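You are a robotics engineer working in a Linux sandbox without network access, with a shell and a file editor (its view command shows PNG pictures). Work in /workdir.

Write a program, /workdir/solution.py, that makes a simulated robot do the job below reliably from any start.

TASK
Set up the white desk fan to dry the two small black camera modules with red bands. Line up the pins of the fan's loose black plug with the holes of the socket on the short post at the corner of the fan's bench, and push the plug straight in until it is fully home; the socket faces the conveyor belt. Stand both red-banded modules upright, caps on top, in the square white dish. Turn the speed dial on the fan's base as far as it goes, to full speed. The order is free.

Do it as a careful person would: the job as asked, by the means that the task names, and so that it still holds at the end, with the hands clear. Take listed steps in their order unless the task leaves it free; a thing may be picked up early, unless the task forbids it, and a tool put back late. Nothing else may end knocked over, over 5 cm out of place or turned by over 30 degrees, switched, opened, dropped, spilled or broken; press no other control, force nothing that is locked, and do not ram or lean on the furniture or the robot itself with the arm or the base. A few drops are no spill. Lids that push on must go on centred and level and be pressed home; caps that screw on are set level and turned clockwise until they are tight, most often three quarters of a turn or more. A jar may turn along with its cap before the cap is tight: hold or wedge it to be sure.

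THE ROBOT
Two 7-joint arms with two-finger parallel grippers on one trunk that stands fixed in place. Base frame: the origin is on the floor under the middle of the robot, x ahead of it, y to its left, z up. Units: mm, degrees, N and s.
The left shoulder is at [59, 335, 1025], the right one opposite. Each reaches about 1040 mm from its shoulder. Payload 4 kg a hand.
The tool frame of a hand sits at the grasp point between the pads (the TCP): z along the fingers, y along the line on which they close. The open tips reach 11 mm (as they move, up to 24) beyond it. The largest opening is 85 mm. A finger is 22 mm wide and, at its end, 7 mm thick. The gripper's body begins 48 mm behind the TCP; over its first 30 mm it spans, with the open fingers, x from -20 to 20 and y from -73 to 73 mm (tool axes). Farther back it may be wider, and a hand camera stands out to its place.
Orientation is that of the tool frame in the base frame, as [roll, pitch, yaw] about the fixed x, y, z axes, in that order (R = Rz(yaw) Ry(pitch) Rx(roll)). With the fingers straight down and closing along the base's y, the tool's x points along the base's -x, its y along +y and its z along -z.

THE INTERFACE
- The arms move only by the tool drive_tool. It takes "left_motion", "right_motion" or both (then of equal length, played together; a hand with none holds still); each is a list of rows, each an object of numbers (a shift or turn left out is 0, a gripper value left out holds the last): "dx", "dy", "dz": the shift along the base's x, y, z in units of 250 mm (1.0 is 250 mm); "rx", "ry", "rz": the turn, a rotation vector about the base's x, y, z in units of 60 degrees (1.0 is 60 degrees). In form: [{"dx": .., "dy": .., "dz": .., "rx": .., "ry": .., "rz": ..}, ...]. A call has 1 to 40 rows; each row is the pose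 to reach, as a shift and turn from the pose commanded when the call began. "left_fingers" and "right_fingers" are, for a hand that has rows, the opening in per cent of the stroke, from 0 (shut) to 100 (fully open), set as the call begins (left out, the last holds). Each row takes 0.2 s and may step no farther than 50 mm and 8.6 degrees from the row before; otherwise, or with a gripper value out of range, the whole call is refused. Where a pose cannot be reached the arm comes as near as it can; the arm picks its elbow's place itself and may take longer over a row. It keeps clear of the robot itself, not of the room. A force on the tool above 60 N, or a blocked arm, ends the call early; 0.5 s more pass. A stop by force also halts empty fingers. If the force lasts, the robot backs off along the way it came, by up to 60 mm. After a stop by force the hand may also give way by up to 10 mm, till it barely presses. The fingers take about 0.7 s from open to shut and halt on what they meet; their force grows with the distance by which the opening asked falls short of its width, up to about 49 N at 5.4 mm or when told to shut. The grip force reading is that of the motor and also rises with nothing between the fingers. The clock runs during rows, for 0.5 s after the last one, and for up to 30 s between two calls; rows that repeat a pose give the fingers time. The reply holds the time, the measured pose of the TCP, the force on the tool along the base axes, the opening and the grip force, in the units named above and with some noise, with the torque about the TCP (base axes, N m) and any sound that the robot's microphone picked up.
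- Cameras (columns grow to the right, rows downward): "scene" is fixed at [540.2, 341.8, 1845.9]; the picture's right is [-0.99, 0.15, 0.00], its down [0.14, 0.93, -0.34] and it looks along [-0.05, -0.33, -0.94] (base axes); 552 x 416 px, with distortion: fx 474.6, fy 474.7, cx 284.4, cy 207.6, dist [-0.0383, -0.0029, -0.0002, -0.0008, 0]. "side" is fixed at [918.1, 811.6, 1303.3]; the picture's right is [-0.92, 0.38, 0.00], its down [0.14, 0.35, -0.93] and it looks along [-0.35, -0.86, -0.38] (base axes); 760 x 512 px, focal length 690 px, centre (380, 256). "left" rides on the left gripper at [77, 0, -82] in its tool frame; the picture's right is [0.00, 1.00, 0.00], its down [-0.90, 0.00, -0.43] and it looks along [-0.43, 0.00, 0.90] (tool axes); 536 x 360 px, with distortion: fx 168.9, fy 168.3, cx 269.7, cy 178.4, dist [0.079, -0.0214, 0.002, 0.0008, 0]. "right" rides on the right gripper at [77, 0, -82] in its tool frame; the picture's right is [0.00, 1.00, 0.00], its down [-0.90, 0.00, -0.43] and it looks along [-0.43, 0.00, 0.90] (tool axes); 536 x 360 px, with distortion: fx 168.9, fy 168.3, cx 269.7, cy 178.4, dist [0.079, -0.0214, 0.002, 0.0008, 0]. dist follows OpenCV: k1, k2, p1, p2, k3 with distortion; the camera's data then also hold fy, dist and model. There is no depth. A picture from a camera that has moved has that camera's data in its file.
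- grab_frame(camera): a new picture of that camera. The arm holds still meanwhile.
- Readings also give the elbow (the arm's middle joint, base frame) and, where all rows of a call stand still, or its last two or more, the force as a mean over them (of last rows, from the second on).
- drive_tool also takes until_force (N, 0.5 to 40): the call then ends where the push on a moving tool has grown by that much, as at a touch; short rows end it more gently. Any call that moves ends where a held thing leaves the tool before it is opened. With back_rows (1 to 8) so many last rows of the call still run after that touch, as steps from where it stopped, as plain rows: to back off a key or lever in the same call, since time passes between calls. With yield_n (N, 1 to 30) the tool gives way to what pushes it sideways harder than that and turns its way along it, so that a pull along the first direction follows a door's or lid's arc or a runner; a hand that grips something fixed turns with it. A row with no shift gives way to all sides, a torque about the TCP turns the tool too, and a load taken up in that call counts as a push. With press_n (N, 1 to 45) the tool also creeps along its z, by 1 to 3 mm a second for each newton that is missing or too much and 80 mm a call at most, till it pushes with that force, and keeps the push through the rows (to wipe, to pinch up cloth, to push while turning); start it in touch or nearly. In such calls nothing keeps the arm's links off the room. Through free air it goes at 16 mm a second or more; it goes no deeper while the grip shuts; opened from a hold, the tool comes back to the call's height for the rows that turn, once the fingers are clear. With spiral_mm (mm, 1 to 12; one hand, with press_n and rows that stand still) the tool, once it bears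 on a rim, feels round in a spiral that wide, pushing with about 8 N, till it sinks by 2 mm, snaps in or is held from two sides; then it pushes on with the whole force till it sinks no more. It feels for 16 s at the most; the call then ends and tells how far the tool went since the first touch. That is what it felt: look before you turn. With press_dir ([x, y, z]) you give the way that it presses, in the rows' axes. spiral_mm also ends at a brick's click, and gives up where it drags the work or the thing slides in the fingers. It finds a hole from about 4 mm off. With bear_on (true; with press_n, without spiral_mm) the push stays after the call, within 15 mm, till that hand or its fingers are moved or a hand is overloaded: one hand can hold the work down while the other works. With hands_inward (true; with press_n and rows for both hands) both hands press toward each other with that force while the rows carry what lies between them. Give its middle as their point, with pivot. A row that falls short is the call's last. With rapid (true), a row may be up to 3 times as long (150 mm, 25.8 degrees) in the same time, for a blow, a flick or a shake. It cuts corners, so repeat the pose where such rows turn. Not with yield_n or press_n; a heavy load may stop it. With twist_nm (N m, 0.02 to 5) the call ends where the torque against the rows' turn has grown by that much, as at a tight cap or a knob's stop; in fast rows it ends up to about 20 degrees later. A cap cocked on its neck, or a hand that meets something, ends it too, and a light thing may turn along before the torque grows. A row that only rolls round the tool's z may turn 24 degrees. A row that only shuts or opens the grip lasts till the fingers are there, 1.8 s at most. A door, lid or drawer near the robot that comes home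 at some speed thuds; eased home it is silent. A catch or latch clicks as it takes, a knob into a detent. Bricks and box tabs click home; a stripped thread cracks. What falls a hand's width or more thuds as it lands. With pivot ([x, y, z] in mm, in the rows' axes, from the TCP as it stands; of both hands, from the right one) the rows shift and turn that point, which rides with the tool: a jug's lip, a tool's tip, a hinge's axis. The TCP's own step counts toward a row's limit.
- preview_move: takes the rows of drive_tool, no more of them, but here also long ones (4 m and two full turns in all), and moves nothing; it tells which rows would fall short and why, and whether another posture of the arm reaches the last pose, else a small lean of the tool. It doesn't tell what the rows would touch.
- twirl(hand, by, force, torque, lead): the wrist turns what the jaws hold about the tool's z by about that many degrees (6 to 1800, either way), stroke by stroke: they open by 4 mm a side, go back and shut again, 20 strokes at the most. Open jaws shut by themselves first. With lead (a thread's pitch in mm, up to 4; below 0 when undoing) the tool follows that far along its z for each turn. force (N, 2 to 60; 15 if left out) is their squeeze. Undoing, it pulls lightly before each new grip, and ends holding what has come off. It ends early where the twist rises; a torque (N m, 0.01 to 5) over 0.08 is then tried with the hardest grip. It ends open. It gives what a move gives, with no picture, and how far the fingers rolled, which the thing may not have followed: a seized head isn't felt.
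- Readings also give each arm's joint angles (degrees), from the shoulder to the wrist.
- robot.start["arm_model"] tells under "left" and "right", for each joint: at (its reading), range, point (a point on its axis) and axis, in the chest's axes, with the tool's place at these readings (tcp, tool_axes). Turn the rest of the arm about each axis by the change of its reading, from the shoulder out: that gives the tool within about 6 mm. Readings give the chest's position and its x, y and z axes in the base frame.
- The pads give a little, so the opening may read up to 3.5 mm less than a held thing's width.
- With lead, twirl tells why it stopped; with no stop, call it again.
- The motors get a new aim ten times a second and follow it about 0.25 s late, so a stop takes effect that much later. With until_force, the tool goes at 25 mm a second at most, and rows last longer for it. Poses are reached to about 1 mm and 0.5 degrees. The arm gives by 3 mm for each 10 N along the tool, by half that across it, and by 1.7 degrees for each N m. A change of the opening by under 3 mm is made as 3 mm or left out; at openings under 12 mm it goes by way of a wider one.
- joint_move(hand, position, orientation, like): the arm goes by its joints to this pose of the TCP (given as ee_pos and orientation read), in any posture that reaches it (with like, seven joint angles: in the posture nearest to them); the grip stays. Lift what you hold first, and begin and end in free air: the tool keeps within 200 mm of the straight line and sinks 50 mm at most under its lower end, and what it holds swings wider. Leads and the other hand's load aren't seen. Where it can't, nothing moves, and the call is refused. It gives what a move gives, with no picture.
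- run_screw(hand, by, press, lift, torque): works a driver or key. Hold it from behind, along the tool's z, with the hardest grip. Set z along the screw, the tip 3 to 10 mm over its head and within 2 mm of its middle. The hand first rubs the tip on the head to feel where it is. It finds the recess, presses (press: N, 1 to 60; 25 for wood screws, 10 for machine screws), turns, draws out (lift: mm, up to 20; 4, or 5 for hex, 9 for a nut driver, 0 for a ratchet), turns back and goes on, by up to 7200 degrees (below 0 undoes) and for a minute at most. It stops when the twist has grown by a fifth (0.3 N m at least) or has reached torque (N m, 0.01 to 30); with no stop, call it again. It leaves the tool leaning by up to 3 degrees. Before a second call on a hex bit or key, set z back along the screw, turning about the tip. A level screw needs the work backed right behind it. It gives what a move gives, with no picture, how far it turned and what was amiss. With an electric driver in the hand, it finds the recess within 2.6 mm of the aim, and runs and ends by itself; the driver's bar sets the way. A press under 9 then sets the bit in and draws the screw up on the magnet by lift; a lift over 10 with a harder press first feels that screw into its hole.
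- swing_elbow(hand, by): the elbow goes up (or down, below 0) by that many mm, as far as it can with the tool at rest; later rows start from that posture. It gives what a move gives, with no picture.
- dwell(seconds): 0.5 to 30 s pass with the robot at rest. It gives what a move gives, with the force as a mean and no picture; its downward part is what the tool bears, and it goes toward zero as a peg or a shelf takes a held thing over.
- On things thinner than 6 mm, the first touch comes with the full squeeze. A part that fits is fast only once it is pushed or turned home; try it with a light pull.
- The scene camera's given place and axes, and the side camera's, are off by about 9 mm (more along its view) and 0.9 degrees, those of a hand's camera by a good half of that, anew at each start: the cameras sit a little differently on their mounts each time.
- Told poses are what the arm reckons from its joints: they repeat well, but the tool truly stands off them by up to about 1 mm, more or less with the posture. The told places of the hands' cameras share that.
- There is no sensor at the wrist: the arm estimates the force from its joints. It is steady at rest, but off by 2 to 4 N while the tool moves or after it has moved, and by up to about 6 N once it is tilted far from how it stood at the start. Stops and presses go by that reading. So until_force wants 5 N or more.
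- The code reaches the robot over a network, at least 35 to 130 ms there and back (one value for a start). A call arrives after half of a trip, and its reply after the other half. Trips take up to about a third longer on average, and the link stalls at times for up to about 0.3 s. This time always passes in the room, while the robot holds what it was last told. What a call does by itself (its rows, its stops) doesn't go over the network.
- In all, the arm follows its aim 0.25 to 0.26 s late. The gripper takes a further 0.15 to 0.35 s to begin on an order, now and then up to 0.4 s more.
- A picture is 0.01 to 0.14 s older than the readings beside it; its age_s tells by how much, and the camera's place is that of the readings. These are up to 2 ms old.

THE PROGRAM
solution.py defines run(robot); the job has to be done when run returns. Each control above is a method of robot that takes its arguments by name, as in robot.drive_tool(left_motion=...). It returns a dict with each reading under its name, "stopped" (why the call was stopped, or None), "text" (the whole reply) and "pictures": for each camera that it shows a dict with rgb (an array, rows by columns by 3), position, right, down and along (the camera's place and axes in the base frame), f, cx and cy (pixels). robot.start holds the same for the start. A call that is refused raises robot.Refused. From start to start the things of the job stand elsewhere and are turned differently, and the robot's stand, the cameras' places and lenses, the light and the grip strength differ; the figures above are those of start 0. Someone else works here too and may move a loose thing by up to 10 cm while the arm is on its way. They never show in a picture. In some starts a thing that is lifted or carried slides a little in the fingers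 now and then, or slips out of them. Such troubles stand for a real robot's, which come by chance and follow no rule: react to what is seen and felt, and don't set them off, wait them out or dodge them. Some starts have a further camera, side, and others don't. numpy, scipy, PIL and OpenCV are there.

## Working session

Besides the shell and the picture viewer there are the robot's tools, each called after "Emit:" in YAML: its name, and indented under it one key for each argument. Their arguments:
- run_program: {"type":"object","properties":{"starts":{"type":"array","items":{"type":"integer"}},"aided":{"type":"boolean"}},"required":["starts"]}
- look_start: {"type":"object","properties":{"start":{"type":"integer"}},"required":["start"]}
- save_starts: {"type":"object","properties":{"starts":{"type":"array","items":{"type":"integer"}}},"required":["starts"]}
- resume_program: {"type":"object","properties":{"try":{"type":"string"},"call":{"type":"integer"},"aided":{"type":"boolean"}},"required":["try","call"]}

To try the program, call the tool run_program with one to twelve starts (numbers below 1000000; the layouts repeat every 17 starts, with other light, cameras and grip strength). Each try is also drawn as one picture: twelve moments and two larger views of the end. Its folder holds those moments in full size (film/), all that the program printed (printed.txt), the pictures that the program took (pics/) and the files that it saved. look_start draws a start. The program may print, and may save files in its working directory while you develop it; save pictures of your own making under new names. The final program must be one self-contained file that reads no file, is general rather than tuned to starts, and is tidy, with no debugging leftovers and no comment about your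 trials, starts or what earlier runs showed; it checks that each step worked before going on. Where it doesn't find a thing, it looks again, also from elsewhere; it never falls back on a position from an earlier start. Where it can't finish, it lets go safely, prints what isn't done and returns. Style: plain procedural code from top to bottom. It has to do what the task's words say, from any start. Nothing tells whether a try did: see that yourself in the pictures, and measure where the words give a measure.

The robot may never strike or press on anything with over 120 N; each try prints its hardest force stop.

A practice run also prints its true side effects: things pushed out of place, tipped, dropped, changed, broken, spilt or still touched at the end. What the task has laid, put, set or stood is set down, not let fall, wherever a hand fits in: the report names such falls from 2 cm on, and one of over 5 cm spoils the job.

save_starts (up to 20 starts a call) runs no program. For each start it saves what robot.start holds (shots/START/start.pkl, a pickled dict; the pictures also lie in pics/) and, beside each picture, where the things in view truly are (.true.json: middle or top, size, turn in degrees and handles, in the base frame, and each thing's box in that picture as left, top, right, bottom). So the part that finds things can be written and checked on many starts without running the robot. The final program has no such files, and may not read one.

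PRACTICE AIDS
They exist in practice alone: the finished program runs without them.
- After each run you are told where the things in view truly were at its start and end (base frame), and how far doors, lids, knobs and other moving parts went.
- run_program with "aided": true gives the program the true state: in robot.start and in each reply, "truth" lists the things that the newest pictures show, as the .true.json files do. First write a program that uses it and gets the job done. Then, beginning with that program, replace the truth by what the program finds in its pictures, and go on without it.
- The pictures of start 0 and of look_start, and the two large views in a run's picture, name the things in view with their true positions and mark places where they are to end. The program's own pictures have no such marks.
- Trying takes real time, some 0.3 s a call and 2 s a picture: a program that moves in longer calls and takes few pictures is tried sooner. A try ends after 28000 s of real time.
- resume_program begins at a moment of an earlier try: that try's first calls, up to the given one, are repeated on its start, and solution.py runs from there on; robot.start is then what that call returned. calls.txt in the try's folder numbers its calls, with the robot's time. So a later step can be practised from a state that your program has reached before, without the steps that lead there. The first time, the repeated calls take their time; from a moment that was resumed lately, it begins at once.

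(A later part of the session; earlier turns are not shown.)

```bash
cd /workdir && cat src/c_vision.py src/d_views.py src/e_find.py
```

```text
# ---------------------------------------------------------------- pictures

def camera_pose(view):
    """The camera's told pose, corrected by what is known of how it sits on its mount."""
    return view["position"] + view["axes"] @ state["mount"][:3], view["axes"] @ turn(state["mount"][3:])


def project(view, points):
    position, axes = camera_pose(view)
    local = (points - position) @ axes
    depth = np.maximum(local[..., 2], 1.0)
    x, y = local[..., 0] / depth, local[..., 1] / depth
    k1, k2, p1, p2, k3 = view["dist"]
    square = np.minimum(x * x + y * y, 4.0)
    gain = 1 + square * (k1 + square * (k2 + square * k3))
    bent = np.stack([x * gain + 2 * p1 * x * y + p2 * (square + 2 * x * x),
                     y * gain + 2 * p2 * x * y + p1 * (square + 2 * y * y)], -1)
    return bent * view["focal"] + view["centre"]


def points_at_height(view, pixels, height):
    position, axes = camera_pose(view)
    flat = cv2.undistortPoints(((pixels - view["centre"]) / view["focal"]).reshape(-1, 1, 2), np.eye(3), view["dist"])
    rays = np.column_stack([flat[:, 0], np.ones(len(pixels))]) @ axes.T
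    return position + rays * (world["bench"] + height - position[2]) / np.minimum(rays[:, 2:], -1e-3)


def sample(view, layer, points):
    pixels = project(view, points)
    return map_coordinates(view[layer], [pixels[..., 1], pixels[..., 0]], order=1)


def blur(image, sigma):
    return cv2.GaussianBlur(image, (0, 0), sigma)


def ramp(values, low, high):
    return np.clip((values - low) / (high - low), 0, 1)


def balanced(rgb):
    """The picture without its colour cast, scaled so that white things read about 1."""
    pixels = rgb.reshape(-1, 3).astype(np.float32)
    grey = pixels[(pixels.max(1) < 245) & (pixels.min(1) > 0.75 * pixels.max(1)) & (pixels[:, 0] > 0.88 * pixels[:, 1])]
    grey = grey[grey[:, 1] >= np.percentile(grey[:, 1], 85)]
    white = np.median(grey / grey[:, 1:2], axis=0) * max(np.percentile(pixels[:, 1], 99.5), 215)
    return (rgb / white).astype(np.float32)


def free_of_fingers(view, pose, opening):
    mask = np.ones(view["grey"].shape, np.float32)
    points = hand_points(round(opening))
    points = points[(points[:, 0] < 25) & (points[:, 2] > -85)] @ pose[1].T + pose[0]
    ranges = np.linalg.norm(points - camera_pose(view)[0], axis=1)
    for pixel, radius in zip(project(view, points), 4.5 * view["focal"][0] / ranges):
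        cv2.circle(mask, pixel.astype(int).tolist(), int(radius), 0, -1)
    mask[int(0.8 * len(mask)):] = 0
    return cv2.morphologyEx(mask, cv2.MORPH_OPEN, np.ones((15, 15)))


def make_view(picture):
    """A hand camera picture as layers of values from 0 to 1, with the camera's data."""
    left, _, right = np.linalg.svd(np.column_stack([picture["right"], picture["down"], picture["along"]]))
    red, green, blue = cv2.split(balanced(picture["rgb"]))
    view = {"position": np.array(picture["position"], float), "axes": left @ right, "grey": (red + green + blue) / 3,
            "focal": np.array([picture["f"], picture.get("fy", picture["f"])]),
            "centre": np.array([picture["cx"], picture["cy"]]), "dist": np.array(picture.get("dist", [0.0] * 5), float)}
    greenness = blur((green - red) * (picture["rgb"][..., 0] < 250), 0.5)
    bench_greenness = np.maximum(cv2.dilate(blur(greenness, 1), np.ones((7, 7))), 0.05 + 0.07 * view["grey"])
    view["thing"] = 1 - ramp(greenness / bench_greenness, 0.25, 0.75)
    view["white"] = view["thing"] * ramp(np.minimum(np.minimum(red, green), blue), 0.42, 0.58)
    view["dark"] = view["thing"] - cv2.morphologyEx(view["white"], cv2.MORPH_OPEN, np.ones((5, 5)))
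    view["red"] = ramp(blur(red - np.maximum(green, blue), 0.6), 0.015, 0.09)
    view["shade"] = view["thing"] * ramp(view["grey"] / cv2.dilate(blur(view["grey"], 1), np.ones((25, 25))), 0.9, 0.65)
    view["seen"] = free_of_fingers(view, tool_pose(), opening_now())
    view["seen_dark"] = view["seen"] * (1 - view["thing"] + view["dark"])
    view["seen_edge"] = view["seen"] * ramp(cv2.dilate(blur(greenness, 0.8), np.ones((5, 5))), 0.03, 0.09)
    view["seen_light"] = view["seen"] * (1 - view["thing"] + view["white"])
    return view


# ---------------------------------------------------------------- matching shapes with pictures

def cutouts(views, middle, half, layers, weight="seen"):
    """For each view that shows a box on the bench: the view, the box's first pixel, the layers and their weight there."""
    corners = middle + half * np.array(list(itertools.product((-1, 1), repeat=3)))
    found = []
    for view in views:
        pixels = np.clip(project(view, corners), 0, view["grey"].shape[::-1]).astype(int)
        low, high = pixels.min(0), pixels.max(0)
        area = np.s_[low[1]:high[1], low[0]:high[0]]
        if min(high - low) > 5 and view["seen"][area].mean() > 0.3:
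            found.append((view, low, np.dstack([view[layer][area] for layer in layers]), view[weight][area][..., None]))
    return found


def draw(parts, cutout):
    """Convex parts, each given as points and a value for every layer, as the camera would see them."""
    view, low, layers, _ = cutout
    rows, columns, depth = layers.shape
    fine = 4 if rows * columns < 10000 else 2
    canvas = np.zeros((fine * rows, fine * columns, depth), np.uint8)
    camera = camera_pose(view)[0]
    for points, values in sorted(parts, key=lambda part: -np.linalg.norm(part[0].mean(0) - camera)):
        corners = (np.clip(project(view, points) - low, -900, 900) + 0.5) * fine - 0.5
        cv2.fillConvexPoly(canvas, cv2.convexHull(np.round(16 * corners).astype(np.int32)), [255 * v for v in values], shift=4)
    return cv2.resize(canvas, (columns, rows), interpolation=cv2.INTER_AREA).reshape(layers.shape) / np.float32(255)


def mismatch(parts, cuts, sigma):
    return np.concatenate([blur((draw(parts, cut) - cut[2]) * cut[3], sigma).ravel() for cut in cuts])


def misfit(parts, cuts):
    """The mismatch on and just round the shape in each layer, as a share of what the shape covers."""
    wrong, covered = 0.0, 1.0
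    for cut in cuts:
        drawn = draw(parts, cut)
        near = cv2.dilate(drawn[..., 0], np.ones((7, 7)))[..., None] * cut[3]
        wrong, covered = wrong + ((drawn - cut[2]) ** 2 * near).sum((0, 1)), covered + (drawn * near).sum((0, 1))
    return wrong / covered


def fit(shape, values, cuts, steps, sigmas=(3, 0.8), prior=lambda values: []):
    """The values for which the shape matches the cutouts best, and the mismatch that is left."""
    def errors(trial):
        return np.r_[mismatch(shape(trial), cuts, sigma), prior(trial)]

    values = np.array(values, float)
    for sigma in sigmas:
        left, nudges = errors(values), np.diag(steps) * sigma
        for _ in range(12):
            slopes = np.column_stack([errors(values + nudge) - errors(values - nudge) for nudge in nudges]) / 2
            change = -nudges @ np.linalg.solve(slopes.T @ slopes + 0.01 * np.eye(len(values)), slopes.T @ left)
            trials = [(errors(values + share * change), values + share * change) for share in (0.4, 1, 2.5)]
            best, moved = min(trials, key=lambda trial: trial[0] @ trial[0])
            if best @ best > 0.9995 * (left @ left):
                break
            left, values = best, moved
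    return values, left @ left


def best_fit(shape, guesses, cuts, steps, count, **options):
    """Fit from the most promising guesses and keep the best result."""
    ranked = sorted(guesses, key=lambda guess: np.sum(mismatch(shape(guess), cuts, 2) ** 2))
    return min((fit(shape, guess, cuts, steps, **options) for guess in ranked[:count]), key=lambda result: result[1])[0]


# ---------------------------------------------------------------- plan views of the bench

def hull(views, layer, points, least=2):
    """How far each point belongs to the layer in all the views that show it."""
    seen = np.array([sample(view, "seen", points) > 0.9 for view in views])
    values = np.array([sample(view, layer, points) for view in views])
    return np.where(seen, values, 1).min(0) * (seen.sum(0) >= min(least, len(views)))


def plan_points(height):
    return np.dstack([*PLAN, np.full(PLAN[0].shape, world["bench"] + height)])


def ring_mean(plan, inner, outer):
    ticks = CELL * np.arange(-int(outer / CELL), int(outer / CELL) + 1)
    radii = np.hypot(ticks, ticks[:, None])
    kernel = ((radii >= inner) & (radii <= outer)).astype(np.float32)
    return cv2.filter2D(plan.astype(np.float32), -1, kernel / kernel.sum())


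def plan_distance(place):
    return np.hypot(PLAN[0] - place[0], PLAN[1] - place[1])


def peaks(scores, least, apart):
    """The places in the plan that score best, the best one first."""
    places = []
    while scores.max() > least and len(places) < 5:
        places.append(np.array([PLAN[0].flat[scores.argmax()], PLAN[1].flat[scores.argmax()]]))
        scores = np.where(plan_distance(places[-1]) > apart, scores, 0)
    return places
# ---------------------------------------------------------------- taking views

def take_view():
    return make_view(state["robot"].grab_frame(camera="left")["pictures"]["left"])


def bearing(place):
    """The azimuth in which the arm points to reach a place."""
    return azimuth_of(place[:2] - state["shoulder"][:2])


def view_pose(target, azimuth, elevation, distance, roll):
    """The tool pose that has the target in the middle of the hand camera's picture."""
    offset, along = state["camera"]
    axes = tool_axes(azimuth, elevation - CAMERA_TILT, roll)
    return target - axes @ (offset + distance * along), axes


def look_at(target, azimuth, elevation, distance, roll=0.0):
    """A view of the target from as near the wanted direction as the arm can get, or None."""
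    solids = travel_obstacles()
    changes = itertools.product((0, -15, 15, -30, 30, -50, 50), (0, 12, -12, 24), (0, 20, 45, 80))
    for swing, lift, back in sorted(changes, key=lambda change: np.abs(change) @ [1, 1.3, 0.5]):
        pose = view_pose(target, azimuth + swing, elevation + lift, distance + back, roll)
        if within_reach(pose) and hand_gap(pose, STROKE, solids) > 6:
            joints = posture_for([pose], solids, 20)
            route = None if joints is None else route_to(joints)
            if route is not None and go(route):
                return take_view()
    return None


def look_round(target, wishes):
    return [view for view in (look_at(target, *wish) for wish in wishes) if view is not None]


def survey(wishes):
    return [view for spot, *wish in wishes for view in look_round(on_bench(spot), [wish])]
# ---------------------------------------------------------------- the fan, the dish and the socket

def first_found(fitter, views, places):
    return next((found for found in (fitter(views, place) for place in places) if found is not None), None)


def prism(outline, bottom, top):
    return np.vstack([outline + bottom * UP, outline + top * UP])


def rounded(half, radius):
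    """Points on a box with rounded edges."""
    ball = np.array([heading(a) * np.cos(e) + UP * np.sin(e) for a in (0, 30, 60, 90) for e in (0, 0.5, 1.0)] + [UP])
    return np.vstack([(half - radius + radius * ball) * signs for signs in itertools.product((-1, 1), repeat=3)])


def base_shape(place):
    return [(prism(circle(radius, 0, 48), 3, top) + on_bench(place), [1]) for radius, top in ((BASE_RADIUS, 15), (20, 150))]


def fit_fan(views, place):
    """The middle of the fan's round white base, if it stands near the place."""
    cuts = cutouts(views, on_bench(place, 10), [135, 135, 10], ["white"])
    if not cuts:
        return None
    fan = fit(base_shape, place, cuts, [1, 1])[0]
    state['dbg']=misfit(base_shape(fan), cuts)
    return fan if misfit(base_shape(fan), cuts)[0] < 0.12 else None


def find_fan(views):
    white = hull(views, "white", plan_points(12), 1)
    return first_found(fit_fan, views, peaks(ring_mean(white, 0, 95) - ring_mean(white, 115, 135), 0.6, 150))


def knob_shape(knob):
    """From its x, its y and the azimuth of its blade."""
    blade = rounded(np.array([KNOB_RADIUS, 3.5, 6]), 1) @ turn(knob[2] * UP).T + (BLADE_TOP - 6) * UP
    return [(points + on_bench(knob), [1]) for points in (prism(circle(KNOB_RADIUS, 0, 24), KNOB_FOOT, KNOB_TOP), blade)]


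def fit_knob(views, place):
    cuts = cutouts(views, on_bench(place, KNOB_TOP), [26, 26, 18], ["shade"])
    if not cuts:
        return None
    knob = best_fit(knob_shape, [np.r_[place[:2], azimuth] for azimuth in range(0, 180, 15)], cuts, [0.6, 0.6, 2], 4)
    state['dbg']=misfit(knob_shape(knob), cuts)
    return knob if misfit(knob_shape(knob), cuts)[0] < 0.2 else None


def find_knob(views):
    """The grey knob on the fan's base."""
    shade = hull(views, "shade", plan_points(KNOB_TOP - 6))
    scores = (ring_mean(shade, 0, 13) - ring_mean(shade, 24, 32)) * (abs(plan_distance(world["fan"]) - DIAL_OFFSET) < 12)
    return first_found(fit_knob, views, peaks(scores, 0.3, 30))


def dish_shape(dish):
    corner = circle(7, 0, 16)[:5] + [DISH_OUTER - 7, DISH_OUTER - 7, 0]
    outline = np.vstack([corner @ turn((dish[2] + side) * UP).T for side in (0, 90, 180, 270)])
    return [(prism(outline, 1, DISH_HEIGHT) + on_bench(dish), [1])]


def fit_dish(views, place):
    """The dish's x, y and turn, if it stands near the place."""
    cuts = cutouts(views, on_bench(place, 20), [105, 105, 20], ["thing"], "seen_light")
    if not cuts:
        return None
    dish = best_fit(dish_shape, [np.r_[place[:2], yaw] for yaw in range(0, 90, 10)], cuts, [1, 1, 1], 2)
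    state['dbg']=misfit(dish_shape(dish), cuts)
    return dish if misfit(dish_shape(dish), cuts)[0] < 0.05 else None


def find_dish(views):
    white = hull(views, "white", plan_points(DISH_HEIGHT), 1)
    scores = (ring_mean(white, 0, 60) - ring_mean(white, 88, 105)) * (plan_distance(world["fan"]) > 140)
    return first_found(fit_dish, views, peaks(scores, 0.45, 100))


def socket_axes(azimuth):
    """Along the line of the holes, up, and out of the socket's face."""
    return np.column_stack([np.cross(UP, heading(azimuth)), UP, heading(azimuth)])


def dark_dots(view):
    grey = blur(view["grey"], 0.6)
    ground = cv2.morphologyEx(grey, cv2.MORPH_CLOSE, cv2.getStructuringElement(cv2.MORPH_ELLIPSE, (15, 15)))
    depth = (1 - grey / np.maximum(ground, 0.01)) * (ground > 0.4) * view["seen"]
    count, labels, boxes, _ = cv2.connectedComponentsWithStats((depth > 0.27).astype(np.uint8))
    dots = []
    for left, top, width, height, _ in boxes[1:]:
        if max(width, height) < 14 and min(left, top) > 2:
            weights = np.clip(depth[top - 2:top + height + 2, left - 2:left + width + 2] - 0.12, 0, 1)
            moments = cv2.moments(weights)
            dots.append([left - 2 + moments["m10"] / moments["m00"], top - 2 + moments["m01"] / moments["m00"]])
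    return np.array(dots).reshape(-1, 2)


def find_holes(view):
    """Two dark dots amid an upright white plate: their pixels, and the socket's place and azimuth as this view has them."""
    dots = dark_dots(view)
    if len(dots) < 2:
        return None
    points, camera = points_at_height(view, dots, HOLE_HEIGHT), camera_pose(view)[0]
    plate = np.vstack([circle(18, 0), circle(33, 0)])
    choices = []
    for first, second in np.argwhere(abs(np.linalg.norm(points - points[:, None], axis=2) - PIN_SPACING) < 4):
        middle, azimuth = (points[first] + points[second]) / 2, azimuth_of(points[second] - points[first]) - 90
        if heading(azimuth) @ unit(camera - middle) > 0.25 and 170 < np.linalg.norm(middle[:2] - world["fan"]) < 450:
            greys = sample(view, "grey", middle + plate @ socket_axes(azimuth).T)
            if greys.min() > max(0.35, 0.72 * np.median(greys)):
                choices.append((greys.std(), dots[[first, second]], np.r_[middle, azimuth]))
    return min(choices, key=lambda choice: choice[0])[1:] if choices else None


def calibrate(views):
    """Find the socket's pose, the camera's place on its mount and the bench's height together from views of the holes."""
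    sightings = [(view, *holes) for view, holes in zip(views, map(find_holes, views)) if holes is not None]
    if not sightings:
        return 0

    def errors(values):
        state["mount"] = values[4:]
        holes = values[:3] + np.outer([-0.5, 0.5], PIN_SPACING * socket_axes(values[3])[:, 0])
        return np.concatenate([(project(view, holes) - pixels).ravel() / 0.25 for view, pixels, _ in sightings]
                              + [values[4:7] / 4, values[7:] / 0.5, [(values[2] - BENCH_HEIGHT - HOLE_HEIGHT) / 5]])

    values = least_squares(errors, np.r_[sightings[-1][2], state["mount"]], loss="soft_l1", f_scale=2).x
    agreeing = np.sum(np.abs(errors(values)[:4 * len(sightings)]).reshape(-1, 4).max(1) < 6)
    world["socket"], world["bench"] = (values[:3], socket_axes(values[3])), values[2] - HOLE_HEIGHT
    state['res']=errors(values)[:4 * len(sightings)]*.25
    return agreeing
```

```bash
cd /workdir && cat src/f_small.py src/g_look.py src/i_modules.py src/k_dial.py src/z_run.py
```

```text
# ---------------------------------------------------------------- the modules and the plug

def placed(parts, pose):
    return [(points @ pose[1].T + pose[0], values) for points, values in parts]


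def pose_of(values):
    return values[:3], turn(values[3:])


def values_of(pose):
    return np.r_[pose[0], turn_between(np.eye(3), pose[1])]


def lowest(parts):
    return min(points[:, 2].min() for points, _ in parts)


def resting(parts, place, axes, floor=0.0):
    """The pose in which the thing touches the floor when turned this way."""
    return on_bench(place, floor - lowest(placed(parts, (np.zeros(3), axes)))), axes


def module_parts():
    """About its middle, with z toward the cap; the second layer is red."""
    return [(prism(circle(radius, 0), bottom, top), [1, red])
            for radius, bottom, top, red in ((MODULE_RADIUS, -11, -10, 0), (MODULE_RADIUS + 0.5, -10, -3, 1),
                                             (MODULE_RADIUS - 0.3, -3, 7, 0), (9.5, 7, 11, 0))]


def plug_parts():
    """About the middle of its body, with the pins toward -z and the cord toward -y."""
    sleeve = prism(circle(5, 0, 12), -PLUG_HALF[1] - 12, -PLUG_HALF[1])[:, [0, 2, 1]] + 2.7 * UP
    pins = np.array([[side * PIN_SPACING / 2, 0, -PLUG_HALF[2] - PIN_LENGTH] for side in (-1, 1)])
    return [(rounded(PLUG_HALF - 0.3, 5.7), [1]), (sleeve, [1]), (pins, [0])]


def dish_reach(points):
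    """Half the side of the square about the dish's middle on which each point lies."""
    if "dish" not in world:
        return np.full(points.shape[:-1], np.inf)
    return np.abs(((points - on_bench(world["dish"])) @ turn(world["dish"][2] * UP))[..., :2]).max(-1)


def in_dish(place):
    return dish_reach(on_bench(place)) < DISH_INNER


def bare_bench(views):
    points = plan_points(0)
    return np.max([(1 - sample(view, "thing", points)) * sample(view, "seen", points) for view in views], axis=0)


def open_bench(views):
    """Where the plan has the dish, or mostly bare bench all round."""
    return ring_mean(np.maximum(bare_bench(views), dish_reach(plan_points(0)) < DISH_OUTER), 25, 60) > 0.55


def solid_plan(views, height):
    """What stands out from the bench at a height, or from the dish where that is."""
    points = plan_points(height)
    return np.where(dish_reach(points) < DISH_OUTER + 12, hull(views, "dark", points), hull(views, "thing", points))


def module_places(views):
    """Places with something of a module's size and some red."""
    solid, points = solid_plan(views, 14), plan_points(6)
    red = np.max([sample(view, "red", points) * sample(view, "seen", points) for view in views], axis=0)
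    scores = (ring_mean(solid, 0, 11) - ring_mean(solid, 22, 32)) * ramp(ring_mean(red, 0, 18), -0.02, 0.05)
    return peaks(scores * open_bench(views), 0.3, 20)


def fit_module(views, place):
    """The pose of the module near the place, be it upright, upside down or on its side; None if there is none."""
    floor, layer = (DISH_FLOOR, "dark") if in_dish(place) else (0.0, "thing")
    parts, cuts = module_parts(), cutouts(views, on_bench(place, 12), [28, 28, 16], [layer, "red"])
    if not cuts:
        return None
    results = []
    for tilt, yaws in ((0, [0]), (180, [0]), (90, range(0, 360, 30))):
        def pose(values):
            return resting(parts, values, turn(values[2] * UP) @ turn([0, tilt, 0]), floor)

        best = best_fit(lambda values: placed(parts, pose(values)), [np.r_[place[:2], yaw] for yaw in yaws], cuts,
                        [0.7, 0.7, 3], 3)
        results.append((np.sum(mismatch(placed(parts, pose(best)), cuts, 0.8) ** 2), pose(best)))
    module = min(results, key=lambda result: result[0])[1]
    outline, band = misfit(placed(parts, module), cuts)
    state['dbg']=np.array([r[0] for r in results]),outline,band
    return module if outline < 0.3 and band < 1.1 else None


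def plug_places(views):
    """Places within the cord's reach with something of the plug's size that is not white."""
    solid = np.maximum(hull(views, "thing", plan_points(16)), hull(views, "thing", plan_points(32)))
    scores = ring_mean(solid - hull(views, "white", plan_points(24)), 0, 17) - ring_mean(solid, 36, 46)
    possible = open_bench(views) & (plan_distance(cord_outlet()) < CORD_REACH) & (dish_reach(plan_points(0)) > DISH_OUTER)
    return peaks(scores * possible, 0.45, 35)


def fit_plug(views, place, guess=None):
    """The pose of the plug near the place, however it lies, or near a guessed pose; None if it is not there."""
    parts, steps = plug_parts(), [0.6] * 3 + [1.5] * 3
    cuts, edges = [cutouts(views, on_bench(place, 24), [48, 48, 26], ["thing"], weight) for weight in ("seen_dark", "seen_edge")]
    if not cuts:
        return None

    def shape(values):
        return placed(parts[:2], pose_of(values))

    def on_the_bench(values):
        return [lowest(placed(parts, pose_of(values))) - world["bench"]]

    def best_of(place, lies, count):
        guesses = [values_of(resting(parts, place, axes)) for axes in lies]
        return pose_of(best_fit(shape, guesses, cuts, steps, count, prior=on_the_bench))

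    if guess is None:
        tilts = ([0, 0, 0], [25, 0, 0], [-25, 0, 0], [-75, 0, 0], [180, 0, 0], [0, 90, 0], [0, -90, 0])
        lies = [turn(yaw * UP) @ turn(tilt) for yaw in range(0, 360, 30) for tilt in tilts]
        guess = best_of(best_of(place, lies, 2)[0], lies, 10)
    plug = best_of(guess[0], [guess[1] @ turn([0, spin, 0]) for spin in (0, 90, 180, 270)], 4)
    best = fit(shape, values_of(plug), edges, steps, [0.8], on_the_bench)[0]
    white = np.mean([sample(view, "white", best[None, :3] + circle(8, 0)) for view in views])
    state['dbg']=misfit(shape(best), cuts),on_the_bench(best),white
    return pose_of(best) if misfit(shape(best), cuts)[0] < 0.1 and white < 0.4 else None
# ---------------------------------------------------------------- looking for things

def locate_fan():
    views = []
    for wish in SIDE_VIEWS:
        views += survey([wish])
        place = find_fan(views[-2:]) if views else None
        if place is not None:
            world["fan"] = place
            world.pop("dial", None)
            return views
    raise Trouble("the fan was not found")


def locate_socket(views):
    for wish in [None] + sum(SURVEYS, []):
        views = survey([wish]) if wish else views
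        if calibrate(views[-1:]):
            return
    raise Trouble("the socket was not found")


def measure_socket():
    """Look at the holes from several sides, till enough views agree on them and on the camera's mount."""
    views = []
    for side, *wish in [(15, 50, 240), (30, 35, 160, 35), (0, 30, 150), (-15, 45, 160, -40), (5, 62, 130), (37, 50, 140, -30),
                        (-8, 40, 200, 20), (22, 58, 170), (10, 35, 135, -20)]:
        holes, axes = world["socket"]
        views += look_round(holes, [(azimuth_of(-axes[:, 2]) + side, *wish)])
        if calibrate(views) >= 6:
            return
    raise Trouble("the socket's holes could not be measured")


def locate_dial():
    """Measure the fan's base and its knob; gives the angle by which the dial has been turned up."""
    for side, back in ((0, 0), (20, 30), (-20, 60)):
        ahead = bearing(world["fan"]) + side
        views = look_round(on_bench(world.get("dial", world["fan"]), KNOB_TOP),
                           [(ahead - 55, 32, 220 + back), (ahead - 28, 32, 230 + back)])
        fan = fit_fan(views, world["fan"])
        if fan is None:
            locate_fan()
            continue
        world["fan"] = fan
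        knob = find_knob(views)
        if knob is not None:
            world["dial"], world["fan_azimuth"] = knob[:2], azimuth_of(knob[:2] - fan)
            return wrap(world["fan_azimuth"] - knob[2] - DIAL_TRAVEL / 2, 180) + DIAL_TRAVEL / 2
    raise Trouble("the fan's dial was not found")


def look_into_dish():
    ahead = bearing(world["dish"])
    views = look_round(on_bench(world["dish"], 15), [(ahead - 32, 56, 210), (ahead - 5, 68, 210)])
    dish = fit_dish(views, world["dish"])
    if dish is None:
        raise Trouble("the dish is not where it was")
    world["dish"] = dish
    return views


def look_over_bench(wishes):
    """Survey the bench; note the dish, and the points at which anything else may be standing or lying."""
    views = survey(wishes)
    dish = find_dish(views)
    if dish is not None:
        world["dish"] = dish
    points = np.stack([plan_points(height) for height in (5, 17, 29, 41)])
    world["clutter"] = points[(hull(views, "thing", points) > 0.5) & (dish_reach(points) > DISH_OUTER + 8)]
    world["free"] = ring_mean(bare_bench(views), 0, 45) > 0.97
    return views, dish is not None


def look_at_module(place):
    ahead = bearing(place)
    return fit_module(look_round(on_bench(place, 12), [(ahead - 55, 52, 210), (ahead + 5, 62, 200)]), place)


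def modules_in_dish():
    views, modules = look_into_dish(), []
    for place in filter(in_dish, module_places(views)):
        modules += new_module(fit_module(views, place), modules)
    return modules


def new_module(module, known):
    return [module] if module is not None and all(np.linalg.norm(module[0] - other[0]) > 15 for other in known) else []


def locate_modules():
    """The modules in the dish and on the bench; fewer than two only if the others are nowhere to be seen."""
    modules = None
    for wishes in SURVEYS:
        views, dish_found = look_over_bench(wishes)
        if not dish_found:
            continue
        modules = modules_in_dish() if modules is None else modules
        places = [place for place in module_places(views) if not in_dish(place)] if len(modules) < 2 else []
        for place in sorted(places, key=lambda place: fit_module(views, place) is None):
            if len(modules) < 2 and new_module((on_bench(place, 11), None), modules):
                modules += new_module(look_at_module(place), modules)
        if len(modules) >= 2:
            break
    if modules is None:
        raise Trouble("the dish was not found")
    return modules


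def look_at_plug(place):
    """Two views show how the plug lies; one from its side then fixes its tilt."""
    target, ahead = on_bench(place, 28), bearing(place)
    views = look_round(target, [(ahead - 60, 58, 185), (ahead + 25, 80, 175)])
    plug = fit_plug(views, place)
    if plug is None:
        return None
    side = ahead - 15 + wrap(azimuth_of(plug[1][:, 0]) - ahead + 15, 180)
    views += look_round(plug[0], [(side, 47, 200), (side + 50 * np.sign(ahead - 15 - side), 52, 195)])
    return fit_plug(views, plug[0], plug)


def locate_plug():
    for wishes in SURVEYS:
        views, _ = look_over_bench(wishes)
        for place in plug_places(views)[:3]:
            plug = look_at_plug(place)
            if plug is not None:
                return plug
    raise Trouble("the plug was not found")
# ---------------------------------------------------------------- standing the modules in the dish

def is_upright(thing):
    return thing[1][2, 2] > 0.75


def is_placed(module):
    return is_upright(module) and in_dish(module[0])


def module_grasp(foot, azimuth, pitch, height):
    """The lowest corners of the fingers lie on either side of the module's axis, at a height over its foot."""
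    axes = tool_axes(azimuth, pitch)
    return foot + height * UP - axes @ [-11, 0, tip_reach(2 * MODULE_RADIUS)], axes


def wall_gaps(spots, points):
    """For each spot in the dish, how far points about it stay from the walls."""
    everywhere = spots[:, None] + points
    inside, above = DISH_INNER - dish_reach(everywhere), everywhere[..., 2] - world["bench"] - DISH_HEIGHT
    return np.where(above > 0, np.hypot(np.maximum(inside, 0), above), inside).min(1)


def arm_gets_there(places, axes):
    """For each place of the TCP, whether it is within reach with the wrist and forearm well clear of the fan."""
    wrists = places - WRIST_TO_TCP * axes[:, 2]
    ranges = np.linalg.norm(state["shoulder"] - wrists, axis=1, keepdims=True)
    balls = np.stack([wrists + axes[:, 2] * step for step in (0, 60, 120)]
                     + [wrists + (state["shoulder"] - wrists) / ranges * step for step in (50, 100, 150)], 1)
    return (ranges[:, 0] < WRIST_REACH) & (np.min([distance_to(solid, balls).min(1) for solid in fan_solids()], axis=0) > 62)


def dish_placings(standing):
    """Ways to put a module into the dish, beside those standing there or leaving room for the second one."""
    ticks = np.arange(-40, 41, 4.0)
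    grid = on_bench(world["dish"], DISH_FLOOR) + np.array([(x, y, 0) for x in ticks for y in ticks]) @ turn(world["dish"][2] * UP).T
    for (height, drop, margin), pitch, side in itertools.product(PLACINGS, range(65, 24, -5), (0, -8, 8, -16, 16, -23, -30)):
        azimuth = bearing(world["dish"]) + side
        offset, axes = module_grasp(drop * UP, azimuth, pitch, height)
        spots = grid[arm_gets_there(grid + offset, axes)]
        hand = hand_points(35) @ axes.T + offset
        hand = np.vstack([hand[hand[:, 2] < DISH_HEIGHT + 20], circle(MODULE_RADIUS, drop)])
        walls = wall_gaps(spots, hand)
        spots, walls = spots[walls >= margin], walls[walls >= margin]
        if len(spots) > 60:
            spots, walls = spots[::3], walls[::3]
        if not len(spots):
            continue
        hand = hand[hand[:, 2] < MODULE_HEIGHT + 20]
        if standing:
            scores = np.minimum(walls, np.min([distance_to(solid, spots[:, None] + hand).min(1)
                                               for solid in module_solids(standing)], axis=0))
        else:
            first = module_solids([(MODULE_HEIGHT / 2 * UP, np.eye(3))])[0]
            room = distance_to(first, (spots[:, None] - spots)[:, :, None] + hand).min(2)
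            scores = np.minimum(walls, np.minimum(room, walls[:, None]).max(0))
        if scores.max() >= margin:
            yield (spots[scores.argmax()] + offset, axes), azimuth, pitch, height, drop


def plan_move_to_dish(module, others):
    standing = [other for other in others if in_dish(other[0])]
    solids = obstacles(-2) + dish_solids() + module_solids(others)
    for goal, azimuth, pitch, height, drop in itertools.islice(dish_placings(standing), 40):
        above = shifted(goal, (DISH_HEIGHT + 14 - drop) * UP)
        if route_for([above, goal], 35, solids, 3) is None:
            continue
        grasps = [module_grasp(on_bench(module[0]), azimuth + side, pitch, height) for side in (0, -20, 20, -40, 40, -65, 65, -90)]
        for grasp in sorted(grasps, key=lambda grasp: -clutter_gap(grasp, 42, module, 24)):
            lifted = shifted(grasp, (above[0][2] - grasp[0][2]) * UP)
            if way_gap([hover(grasp), grasp, lifted], 42, solids) >= 5:
                route = route_for([hover(grasp), grasp, lifted, above, goal], 35, solids, 3)
                if route is not None:
                    return route, grasp, [lifted, above], goal, drop
    return None


def move_to_dish(module, others):
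    plan = plan_move_to_dish(module, others)
    if plan is None:
        return False
    route, grasp, way, goal, drop = plan
    pick_up("module", module_parts(), module, route, grasp, 2 * MODULE_RADIUS, 42)
    carry(way, step=18)
    dish = fit_dish([take_view()], world["dish"])
    if dish is None or np.linalg.norm(dish[:2] - world["dish"][:2]) > 7 or abs(wrap(dish[2] - world["dish"][2], 90)) > 6:
        raise Trouble("the dish has moved")
    if lower_to(goal, 0 if drop else 7) > 9 and still_held():
        raise Trouble("the module did not get down to the dish's floor")
    state["held"] = None
    set_fingers(34)
    drive([way[-1]], step=12)
    back_off()
    return True


def module_turns(module, ahead):
    """Ways to bring a module nearer to standing on open bench, for an arm that points ahead there."""
    sides = ahead + np.array([0, -40, 40, -90, 90])
    if is_upright(module):
        return [(azimuth, 0, wrap(ahead - azimuth)) for azimuth in sides]
    if module[1][2, 2] < -0.75:
        return [(azimuth, 90, wrap(side - azimuth)) for side in sides[::-1] for azimuth in sides]
    footward = azimuth_of(-module[1][:, 2])
    return ([(footward, 90, wrap(side - footward - 180)) for side in sides]
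            + [(footward + end, 0, wrap(side - footward)) for side in sides for end in (0, 180)])


def relay_module(module, others):
    places = free_places(plug_home(260)[0])
    return relay("module", module_parts(), module, 25, module_turns(module, bearing(module[0])), places,
                 obstacles(-3) + dish_solids() + module_solids(others))


def stand_modules():
    modules = locate_modules()
    for _ in range(8):
        waiting = [module for module in modules if not is_placed(module)]
        if not waiting:
            break
        module = min(waiting, key=lambda module: (not in_dish(module[0]), np.linalg.norm(module[0][:2] - world["dish"][:2])))
        others = [other for other in modules if other is not module]
        if is_upright(module) and move_to_dish(module, others):
            found = modules_in_dish() + [other for other in others if not in_dish(other[0])]
        else:
            found = others + new_module(look_at_module(relay_module(module, others)), others)
        if len(found) < len(modules):
            raise Trouble("a module is not where it was put")
        modules = found
    if sum(map(is_placed, modules)) < 2:
        raise Trouble("fewer than two modules stand in the dish")
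# ---------------------------------------------------------------- turning the dial

def dial_pinch(side):
    """The hand lies almost level under the fan's cage, at an angle round the knob from the fan's front."""
    axes = tool_axes(world["fan_azimuth"] + side + 180, 6)
    return on_bench(world["dial"], KNOB_TOP + 2.5) - 16 * axes[:, 2], axes


def plan_strokes():
    """The route to the dial, the way in, and the angles between which the hand can swing about the knob."""
    solids = obstacles(0) + dish_solids()
    sides = [side for side in range(0, 360, 2) if within_reach(dial_pinch(side)) and hand_gap(dial_pinch(side), 43, solids) >= 6]
    for first, last in sorted(itertools.product(sides, sides), key=lambda pair: -min(pair[0] - pair[1], 22)):
        if 6 <= first - last <= 26:
            way = [shifted(backed(dial_pinch(first), 125), 55 * UP), backed(dial_pinch(first), 55), dial_pinch(first)]
            route = route_for(way + [dial_pinch((first + last) / 2), dial_pinch(last)], 43, solids, 5.5)
            if route is not None:
                return route, way, first, last
    raise Trouble("the hand cannot get at the dial")


def turn_dial_by(angle, squeeze):
    route, way, first, last = plan_strokes()
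    if not go(route):
        raise Trouble("the arm found no way to the dial")
    drive([way[1]], 43, step=15)
    knob = fit_knob([take_view()], world["dial"])
    if knob is None or np.linalg.norm(knob[:2] - world["dial"]) > 5:
        raise Trouble("the fan has moved")
    if drive([way[2]], step=8, rest=2, until_force=10):
        raise Trouble("the hand met something on its way to the dial")
    strokes = int(np.ceil(angle / (first - last)))
    arc = [dial_pinch(side) for side in np.linspace(first, first - angle / strokes, 6)]
    for _ in range(strokes):
        set_fingers(2 * KNOB_RADIUS - squeeze)
        if abs(opening_now() - 2 * KNOB_RADIUS) > 4 or drive(arc[1:], rest=1, loaded=True):
            raise Trouble("the knob could not be turned")
        set_fingers(42)
        drive(arc[-2::-1], rest=1, loaded=True)
    drive(way[1::-1], step=20)
    set_fingers(STROKE)


def turn_dial():
    turned = locate_dial()
    for squeeze in (3, 4, 6):
        turn_dial_by(max(DIAL_TRAVEL - turned, 0) + 9, squeeze)
        turned = locate_dial()
        if turned > DIAL_TRAVEL - 7:
            return
    raise Trouble("the dial stands short of its stop")
# ---------------------------------------------------------------- the job

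def begin(robot):
    start = robot.start
    world.clear()
    world["bench"] = BENCH_HEIGHT
    state.update(robot=robot, reading=start, hands={}, refused=[], held=None, mount=np.zeros(6),
                 chest=np.array(start["chest position"], float), chest_axes=np.array(start["chest axes"], float).T,
                 model={key: np.array(value, float) for key, value in start["arm_model"]["left"].items()})
    state["shoulder"] = arm_frames(joint_angles())[1][1]
    (position, axes), camera = tool_pose(), start["pictures"]["left"]
    state["camera"] = (camera["position"] - position) @ axes, camera["along"] @ axes
    drive([(state["chest"] + [260, -380, 175], tool_pose("right")[1])], hand="right", step=45)


def find_fan_and_socket():
    world.pop("socket", None)
    locate_socket(locate_fan())
    measure_socket()
    locate_dial()


def attempt(step, tries):
    """Do a step, starting it afresh after each mishap; tells whether it got done."""
    for _ in range(tries):
        try:
            step()
            return True
        except (Trouble, state["robot"].Refused) as trouble:
            print(f"{step.__name__}: {trouble}")
            put_back()
    return False


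def run(robot):
    begin(robot)
    jobs = [(stand_modules, 7, "the two modules standing in the dish"), (plug_in, 6, "the plug fully home in the socket"),
            (turn_dial, 3, "the dial at full speed")]
    ready = attempt(find_fan_and_socket, 3)
    undone = [text for job, tries, text in jobs if not (ready and attempt(job, tries))]
    print("Not done: " + "; ".join(undone) if undone else "All done.")
```

```bash
cd /workdir && cat dbg.py ed.py offr.py pv.py replay.py; ls runs
```

```text
import pickle, time, traceback
np.set_printoptions(precision=1, suppress=True, linewidth=200)
_LOG, _TXT = [], []
def _say(*a):
    _TXT.append(f"{len(_LOG)} t={state['reading']['time']:.0f} " + " ".join(str(x) for x in a))
class _Proxy:
    def __init__(s, r): s.r = r; s.start = r.start; s.Refused = r.Refused
    def __getattr__(s, n):
        def f(**k):
            try: out = getattr(s.r, n)(**k)
            except s.Refused as e:
                _LOG.append((n, k, str(e))); _say('REFUSED', n, e); raise
            _LOG.append((n, k, out))
            L = [l for l in out['text'].splitlines() if 'heard' in l or 'short' in l or 'first touch' in l]
            if n != 'grab_frame' and (out['stopped'] or L): _say(n, 'STOP' if out['stopped'] else '', (out['stopped'] or '')[:85], L or '', np.array(out['left_ee_pos']), np.array(out['left_wrist_force']), out['left_width'])
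            return out
        return f
def _fmt(x):
    if isinstance(x, tuple) and len(x) == 2 and getattr(x[1], 'shape', 0) == (3, 3):
        return f"<{x[0]} yaw {azimuth_of(x[1][:,1])-90:.0f} z {x[1][:,2].round(2).tolist()}>"
    if isinstance(x, list): return '[' + ', '.join(map(_fmt, x)) + ']' if len(x) < 6 and not (x and isinstance(x[0], dict)) else f'list{len(x)}'
    return str(x)[:100]
def _trace(name, show=True):
    g = globals()[name]
    def f(*a, **k):
        state.pop('dbg', None)
        out = g(*a, **k)
        d = state.pop('dbg', None)
        with np.printoptions(precision=2): d = '' if d is None else str(d).replace('array', '').replace(', dtype=float32', '').replace('np.float64', '').replace('np.float32', '')
        _say(name, _fmt(out) if show else out is not None, d)
        return out
    f.__name__ = name; globals()[name] = f
for _n in _TRACED if '_TRACED' in globals() else 'fit_fan fit_knob fit_dish calibrate module_places fit_module plug_places fit_plug still_there lower_to locate_dial yaw_to_socket relay push_in plug_depth stand_modules plug_in turn_dial'.split():
    if _n in globals(): _trace(_n)
for _n in 'plan_move_to_dish plan_plugging plan_relay pick_up'.split(): _trace(_n, False)
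def _lean(o):
    if isinstance(o, str): return o
    return dict(o, pictures={c: {k: v for k, v in p.items() if k != 'rgb'} for c, p in o.get('pictures', {}).items()})
_print = print
def print(*a): _say('PRINT', *a); _print(*[str(x)[:150] for x in a])
_run = run
def run(robot):
    try: _run(_Proxy(robot))
    finally:
        _say('end', {k: _fmt(v) for k, v in world.items() if k not in ('clutter', 'free')}, state['mount'], 'cpu', time.process_time())
        open('dbg.txt', 'w').write('\n'.join(_TXT) + '\n')
        if '_REPLAY' not in globals(): pickle.dump((_lean(robot.start), [(n, k, _lean(o)) for n, k, o in _LOG]), open('log.pkl', 'wb'))
def sub(f,a,b):
    s=open('src/'+f).read();assert s.count(a)==1,(f,a,s.count(a));open('src/'+f,'w').write(s.replace(a,b))
def fn(f,name,new):
    import re
    s=open('src/'+f).read();m=re.search(r'^def '+name+r'\(.*?(?=^def |\Z)',s,re.S|re.M);assert m,name
    s=s[:m.start()]+(new.strip('\n')+'\n\n\n' if new.strip() else '')+s[m.end():];open('src/'+f,'w').write(s.rstrip('\n')+'\n')
import pickle,sys,json,glob,time,re
for f in sorted(glob.glob('src/[a-k]_*.py'))+['src/z_run.py']: exec(compile(open(f).read(),f,'exec'))
np.set_printoptions(precision=2,suppress=True,linewidth=170)
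from fake import Fake
from mont import mont
from pv import pics
CAM=np.array([[0,1,0],[-.9026,0,-.4305],[-.4305,0,.9026]]).T
def load(run,calls=None):
    """views by call number; mount from dbg"""
    begin(Fake(0,globals()));V={}
    txt=open(f'runs/{run}/dbg.txt').read();end=txt.splitlines()[-1]
    state['mount']=np.array(re.search(r"\} \[(.*)\]",end).group(1).split(),float);world['bench']=float(re.search(r"'bench': '([\d.]+)",end).group(1))
    for c,f in pics(run).items():
        if calls is not None and c not in calls: continue
        p=json.load(open(f[:-3]+'json'));p['rgb']=cv2.imread(f)[...,::-1].copy()
        R=np.column_stack([p['right'],p['down'],p['along']])@CAM.T
        state['reading']=dict(state['reading'],left_ee_pos=p['position']-R@[77,0,-82],left_orientation=Rotation.from_matrix(R).as_euler('xyz',degrees=True),left_width=85)
        V[c]=make_view(p);V[c]['rgb']=p['rgb']
    return V
def dbg(run,pat): return [(int(l.split()[0]),l) for l in open(f'runs/{run}/dbg.txt') if re.search(pat,l) and l[0].isdigit()]
def grabs(run): return list(pics(run))
def before(run,call,n): return [c for c in grabs(run) if c<=call][-n:]
def overlay(v,parts,w=90,size=300,gamma=0.6,txt=''):
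    c=project(v,np.vstack([p for p,_ in parts]).mean(0));x,y=int(np.clip(c[0],0,535)-w//2),int(np.clip(c[1],0,359)-w//2);s=size/w
    P=cv2.copyMakeBorder(v['rgb'],w*2,w*2,w*2,w*2,0)[y+2*w:y+3*w,x+2*w:x+3*w,::-1]
    i=(255*(cv2.resize(P,(size,size),interpolation=cv2.INTER_CUBIC)/255.)**gamma).astype(np.uint8)
    for C,_ in parts:
        uv=(project(v,C)-[x,y]+0.5)*s-0.5
        cv2.polylines(i,[np.round(cv2.convexHull(uv.astype(np.float32))*16).astype(np.int32)],True,(0,255,255),1,cv2.LINE_AA,4)
    cv2.putText(i,txt,(3,14),0,0.5,(255,255,255),1);return i
def put(ims,cols,scale=1): cv2.imwrite('v/c.png',cv2.resize(mont(ims,cols),None,fx=scale,fy=scale,interpolation=cv2.INTER_AREA))
def sock(run):
    e=open(f'runs/{run}/dbg.txt').read().splitlines()[-1];m=re.search(r"'socket': '<\[(.*?)\] yaw.*?z (\[.*?\])",e)
    world['socket']=(np.array(m.group(1).split(),float),socket_axes(azimuth_of(eval(m.group(2)))))
def nums(l): return np.array(re.search(r'\[([-\d. ]+)\]',l).group(1).split(),float)
def crop(v,layer,p,w=110,size=260):
    c=project(v,p);x,y=int(c[0]-w//2),int(c[1]-w//2);im=v['rgb'][...,::-1] if layer=='rgb' else np.dstack([(np.clip(v[layer],0,1)*255).astype(np.uint8)]*3)
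    return cv2.resize(cv2.copyMakeBorder(im,w,w,w,w,0)[y+w:y+2*w,x+w:x+2*w],(size,size),interpolation=cv2.INTER_CUBIC)
import sys,glob,cv2,numpy as np
from mont import mont
def pics(run):
    g=[int(l.split()[0]) for l in open(f'runs/{run}/calls.txt') if 'grab_frame' in l]
    return dict(zip(g,[f for f in sorted(glob.glob(f'runs/{run}/pics/*_left.png'),key=lambda f:int(f.split('/')[-1].split('_')[0]))][1:]))
if __name__=='__main__':
    run,a,b=sys.argv[1],int(sys.argv[2]),int(sys.argv[3]);w=int(sys.argv[4]) if len(sys.argv)>4 else 0
    ims=[]
    for c,f in pics(run).items():
        if a<=c<=b:
            i=cv2.imread(f)
            if w: i=cv2.resize(i[max(0,178-w//2):178+w//2,268-w//2:268+w//2],(330,330),interpolation=cv2.INTER_CUBIC)
            else: i=cv2.resize(i,None,fx=.8,fy=.8,interpolation=cv2.INTER_AREA)
            i=(255*(i/255.)**.7).astype(np.uint8);cv2.putText(i,str(c),(3,16),0,.6,(0,255,255),2);ims.append(i)
    cv2.imwrite('v/c.png',mont(ims,4 if w else 3))
"""replay(run, upto, code=None): run a program on the logged replies; returns its globals at that call."""
import pickle,cv2,sys,os,base64,zlib,numpy as np
from pv import pics
class Stop(BaseException):pass
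def replay(run,upto,code=None):
    st,L=pickle.load(open(f'/workdir/runs/{run}/log.pkl','rb'));P=pics(run)
    for c,p in st['pictures'].items(): p['rgb']=cv2.imread(f'runs/{run}/pics/000_{c}.png')[...,::-1].copy()
    src=open(code or f'runs/{run}/solution.py').read().split('import pickle, time, traceback')[0]
    G={};exec(compile(src,'sol','exec'),G)
    class R:
        start=st;i=0;n=0
        class Refused(Exception):pass
        def __getattr__(s,name):
            def f(**k):
                if s.i>=upto: raise Stop
                n,k0,o=L[s.i];s.i+=1;assert n==name,(s.i,n,name)
                if isinstance(o,str): raise s.Refused(o)
                s.n+=1
                if n=='grab_frame':
                    g=sum(1 for x in L[:s.i] if x[0]=='grab_frame');o['pictures']['left']['rgb']=cv2.imread(list(P.values())[g-1])[...,::-1].copy()
                return o
            return f
    r=R()
    try:G['run'](r)
    except Stop:
        tb=sys.exc_info()[2];G['_locals']={}
        while tb: G['_locals'][tb.tb_frame.f_code.co_name]=dict(tb.tb_frame.f_locals);tb=tb.tb_next
    return G
if __name__=='__main__':
    run,upto=sys.argv[1],int(sys.argv[2]);G=replay(run,upto)
    S={k:v for k,v in G['state'].items() if k not in('robot','hands','reading','dbg')}
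    X={k:v for f in G['_locals'].values() for k,v in f.items() if k in('grip','way','plug','module','modules','others','goal')}
    blob=base64.b64encode(zlib.compress(pickle.dumps((S,G['world'],X)))).decode()
    open(f'snap_{run}_{upto}.py','w').write(f'''

def restore(robot):
    import pickle,zlib,base64
    S,W,X=pickle.loads(zlib.decompress(base64.b64decode("{blob}")))
    state.update(S,robot=robot,reading=robot.start,hands={{}});world.update(W);return X
''');print(len(blob),list(X))
002_start0
003_start0
004_start0
005_start0
006_start0
007_start0
008_start13
009_start13
010_start0
011_start1
011_start13
011_start2
011_start3
011_start5
011_start9
012_start17
012_start19
012_start21
012_start23
012_start24
012_start27
012_start29
012_start30
012_start32
013_start0
014_start1
014_start12
014_start13
014_start16
014_start2
014_start3
014_start4
014_start7
015_start10
015_start12
015_start13
015_start3
015_start4
015_start5
015_start6
015_start7
015_start8
015_start9
```

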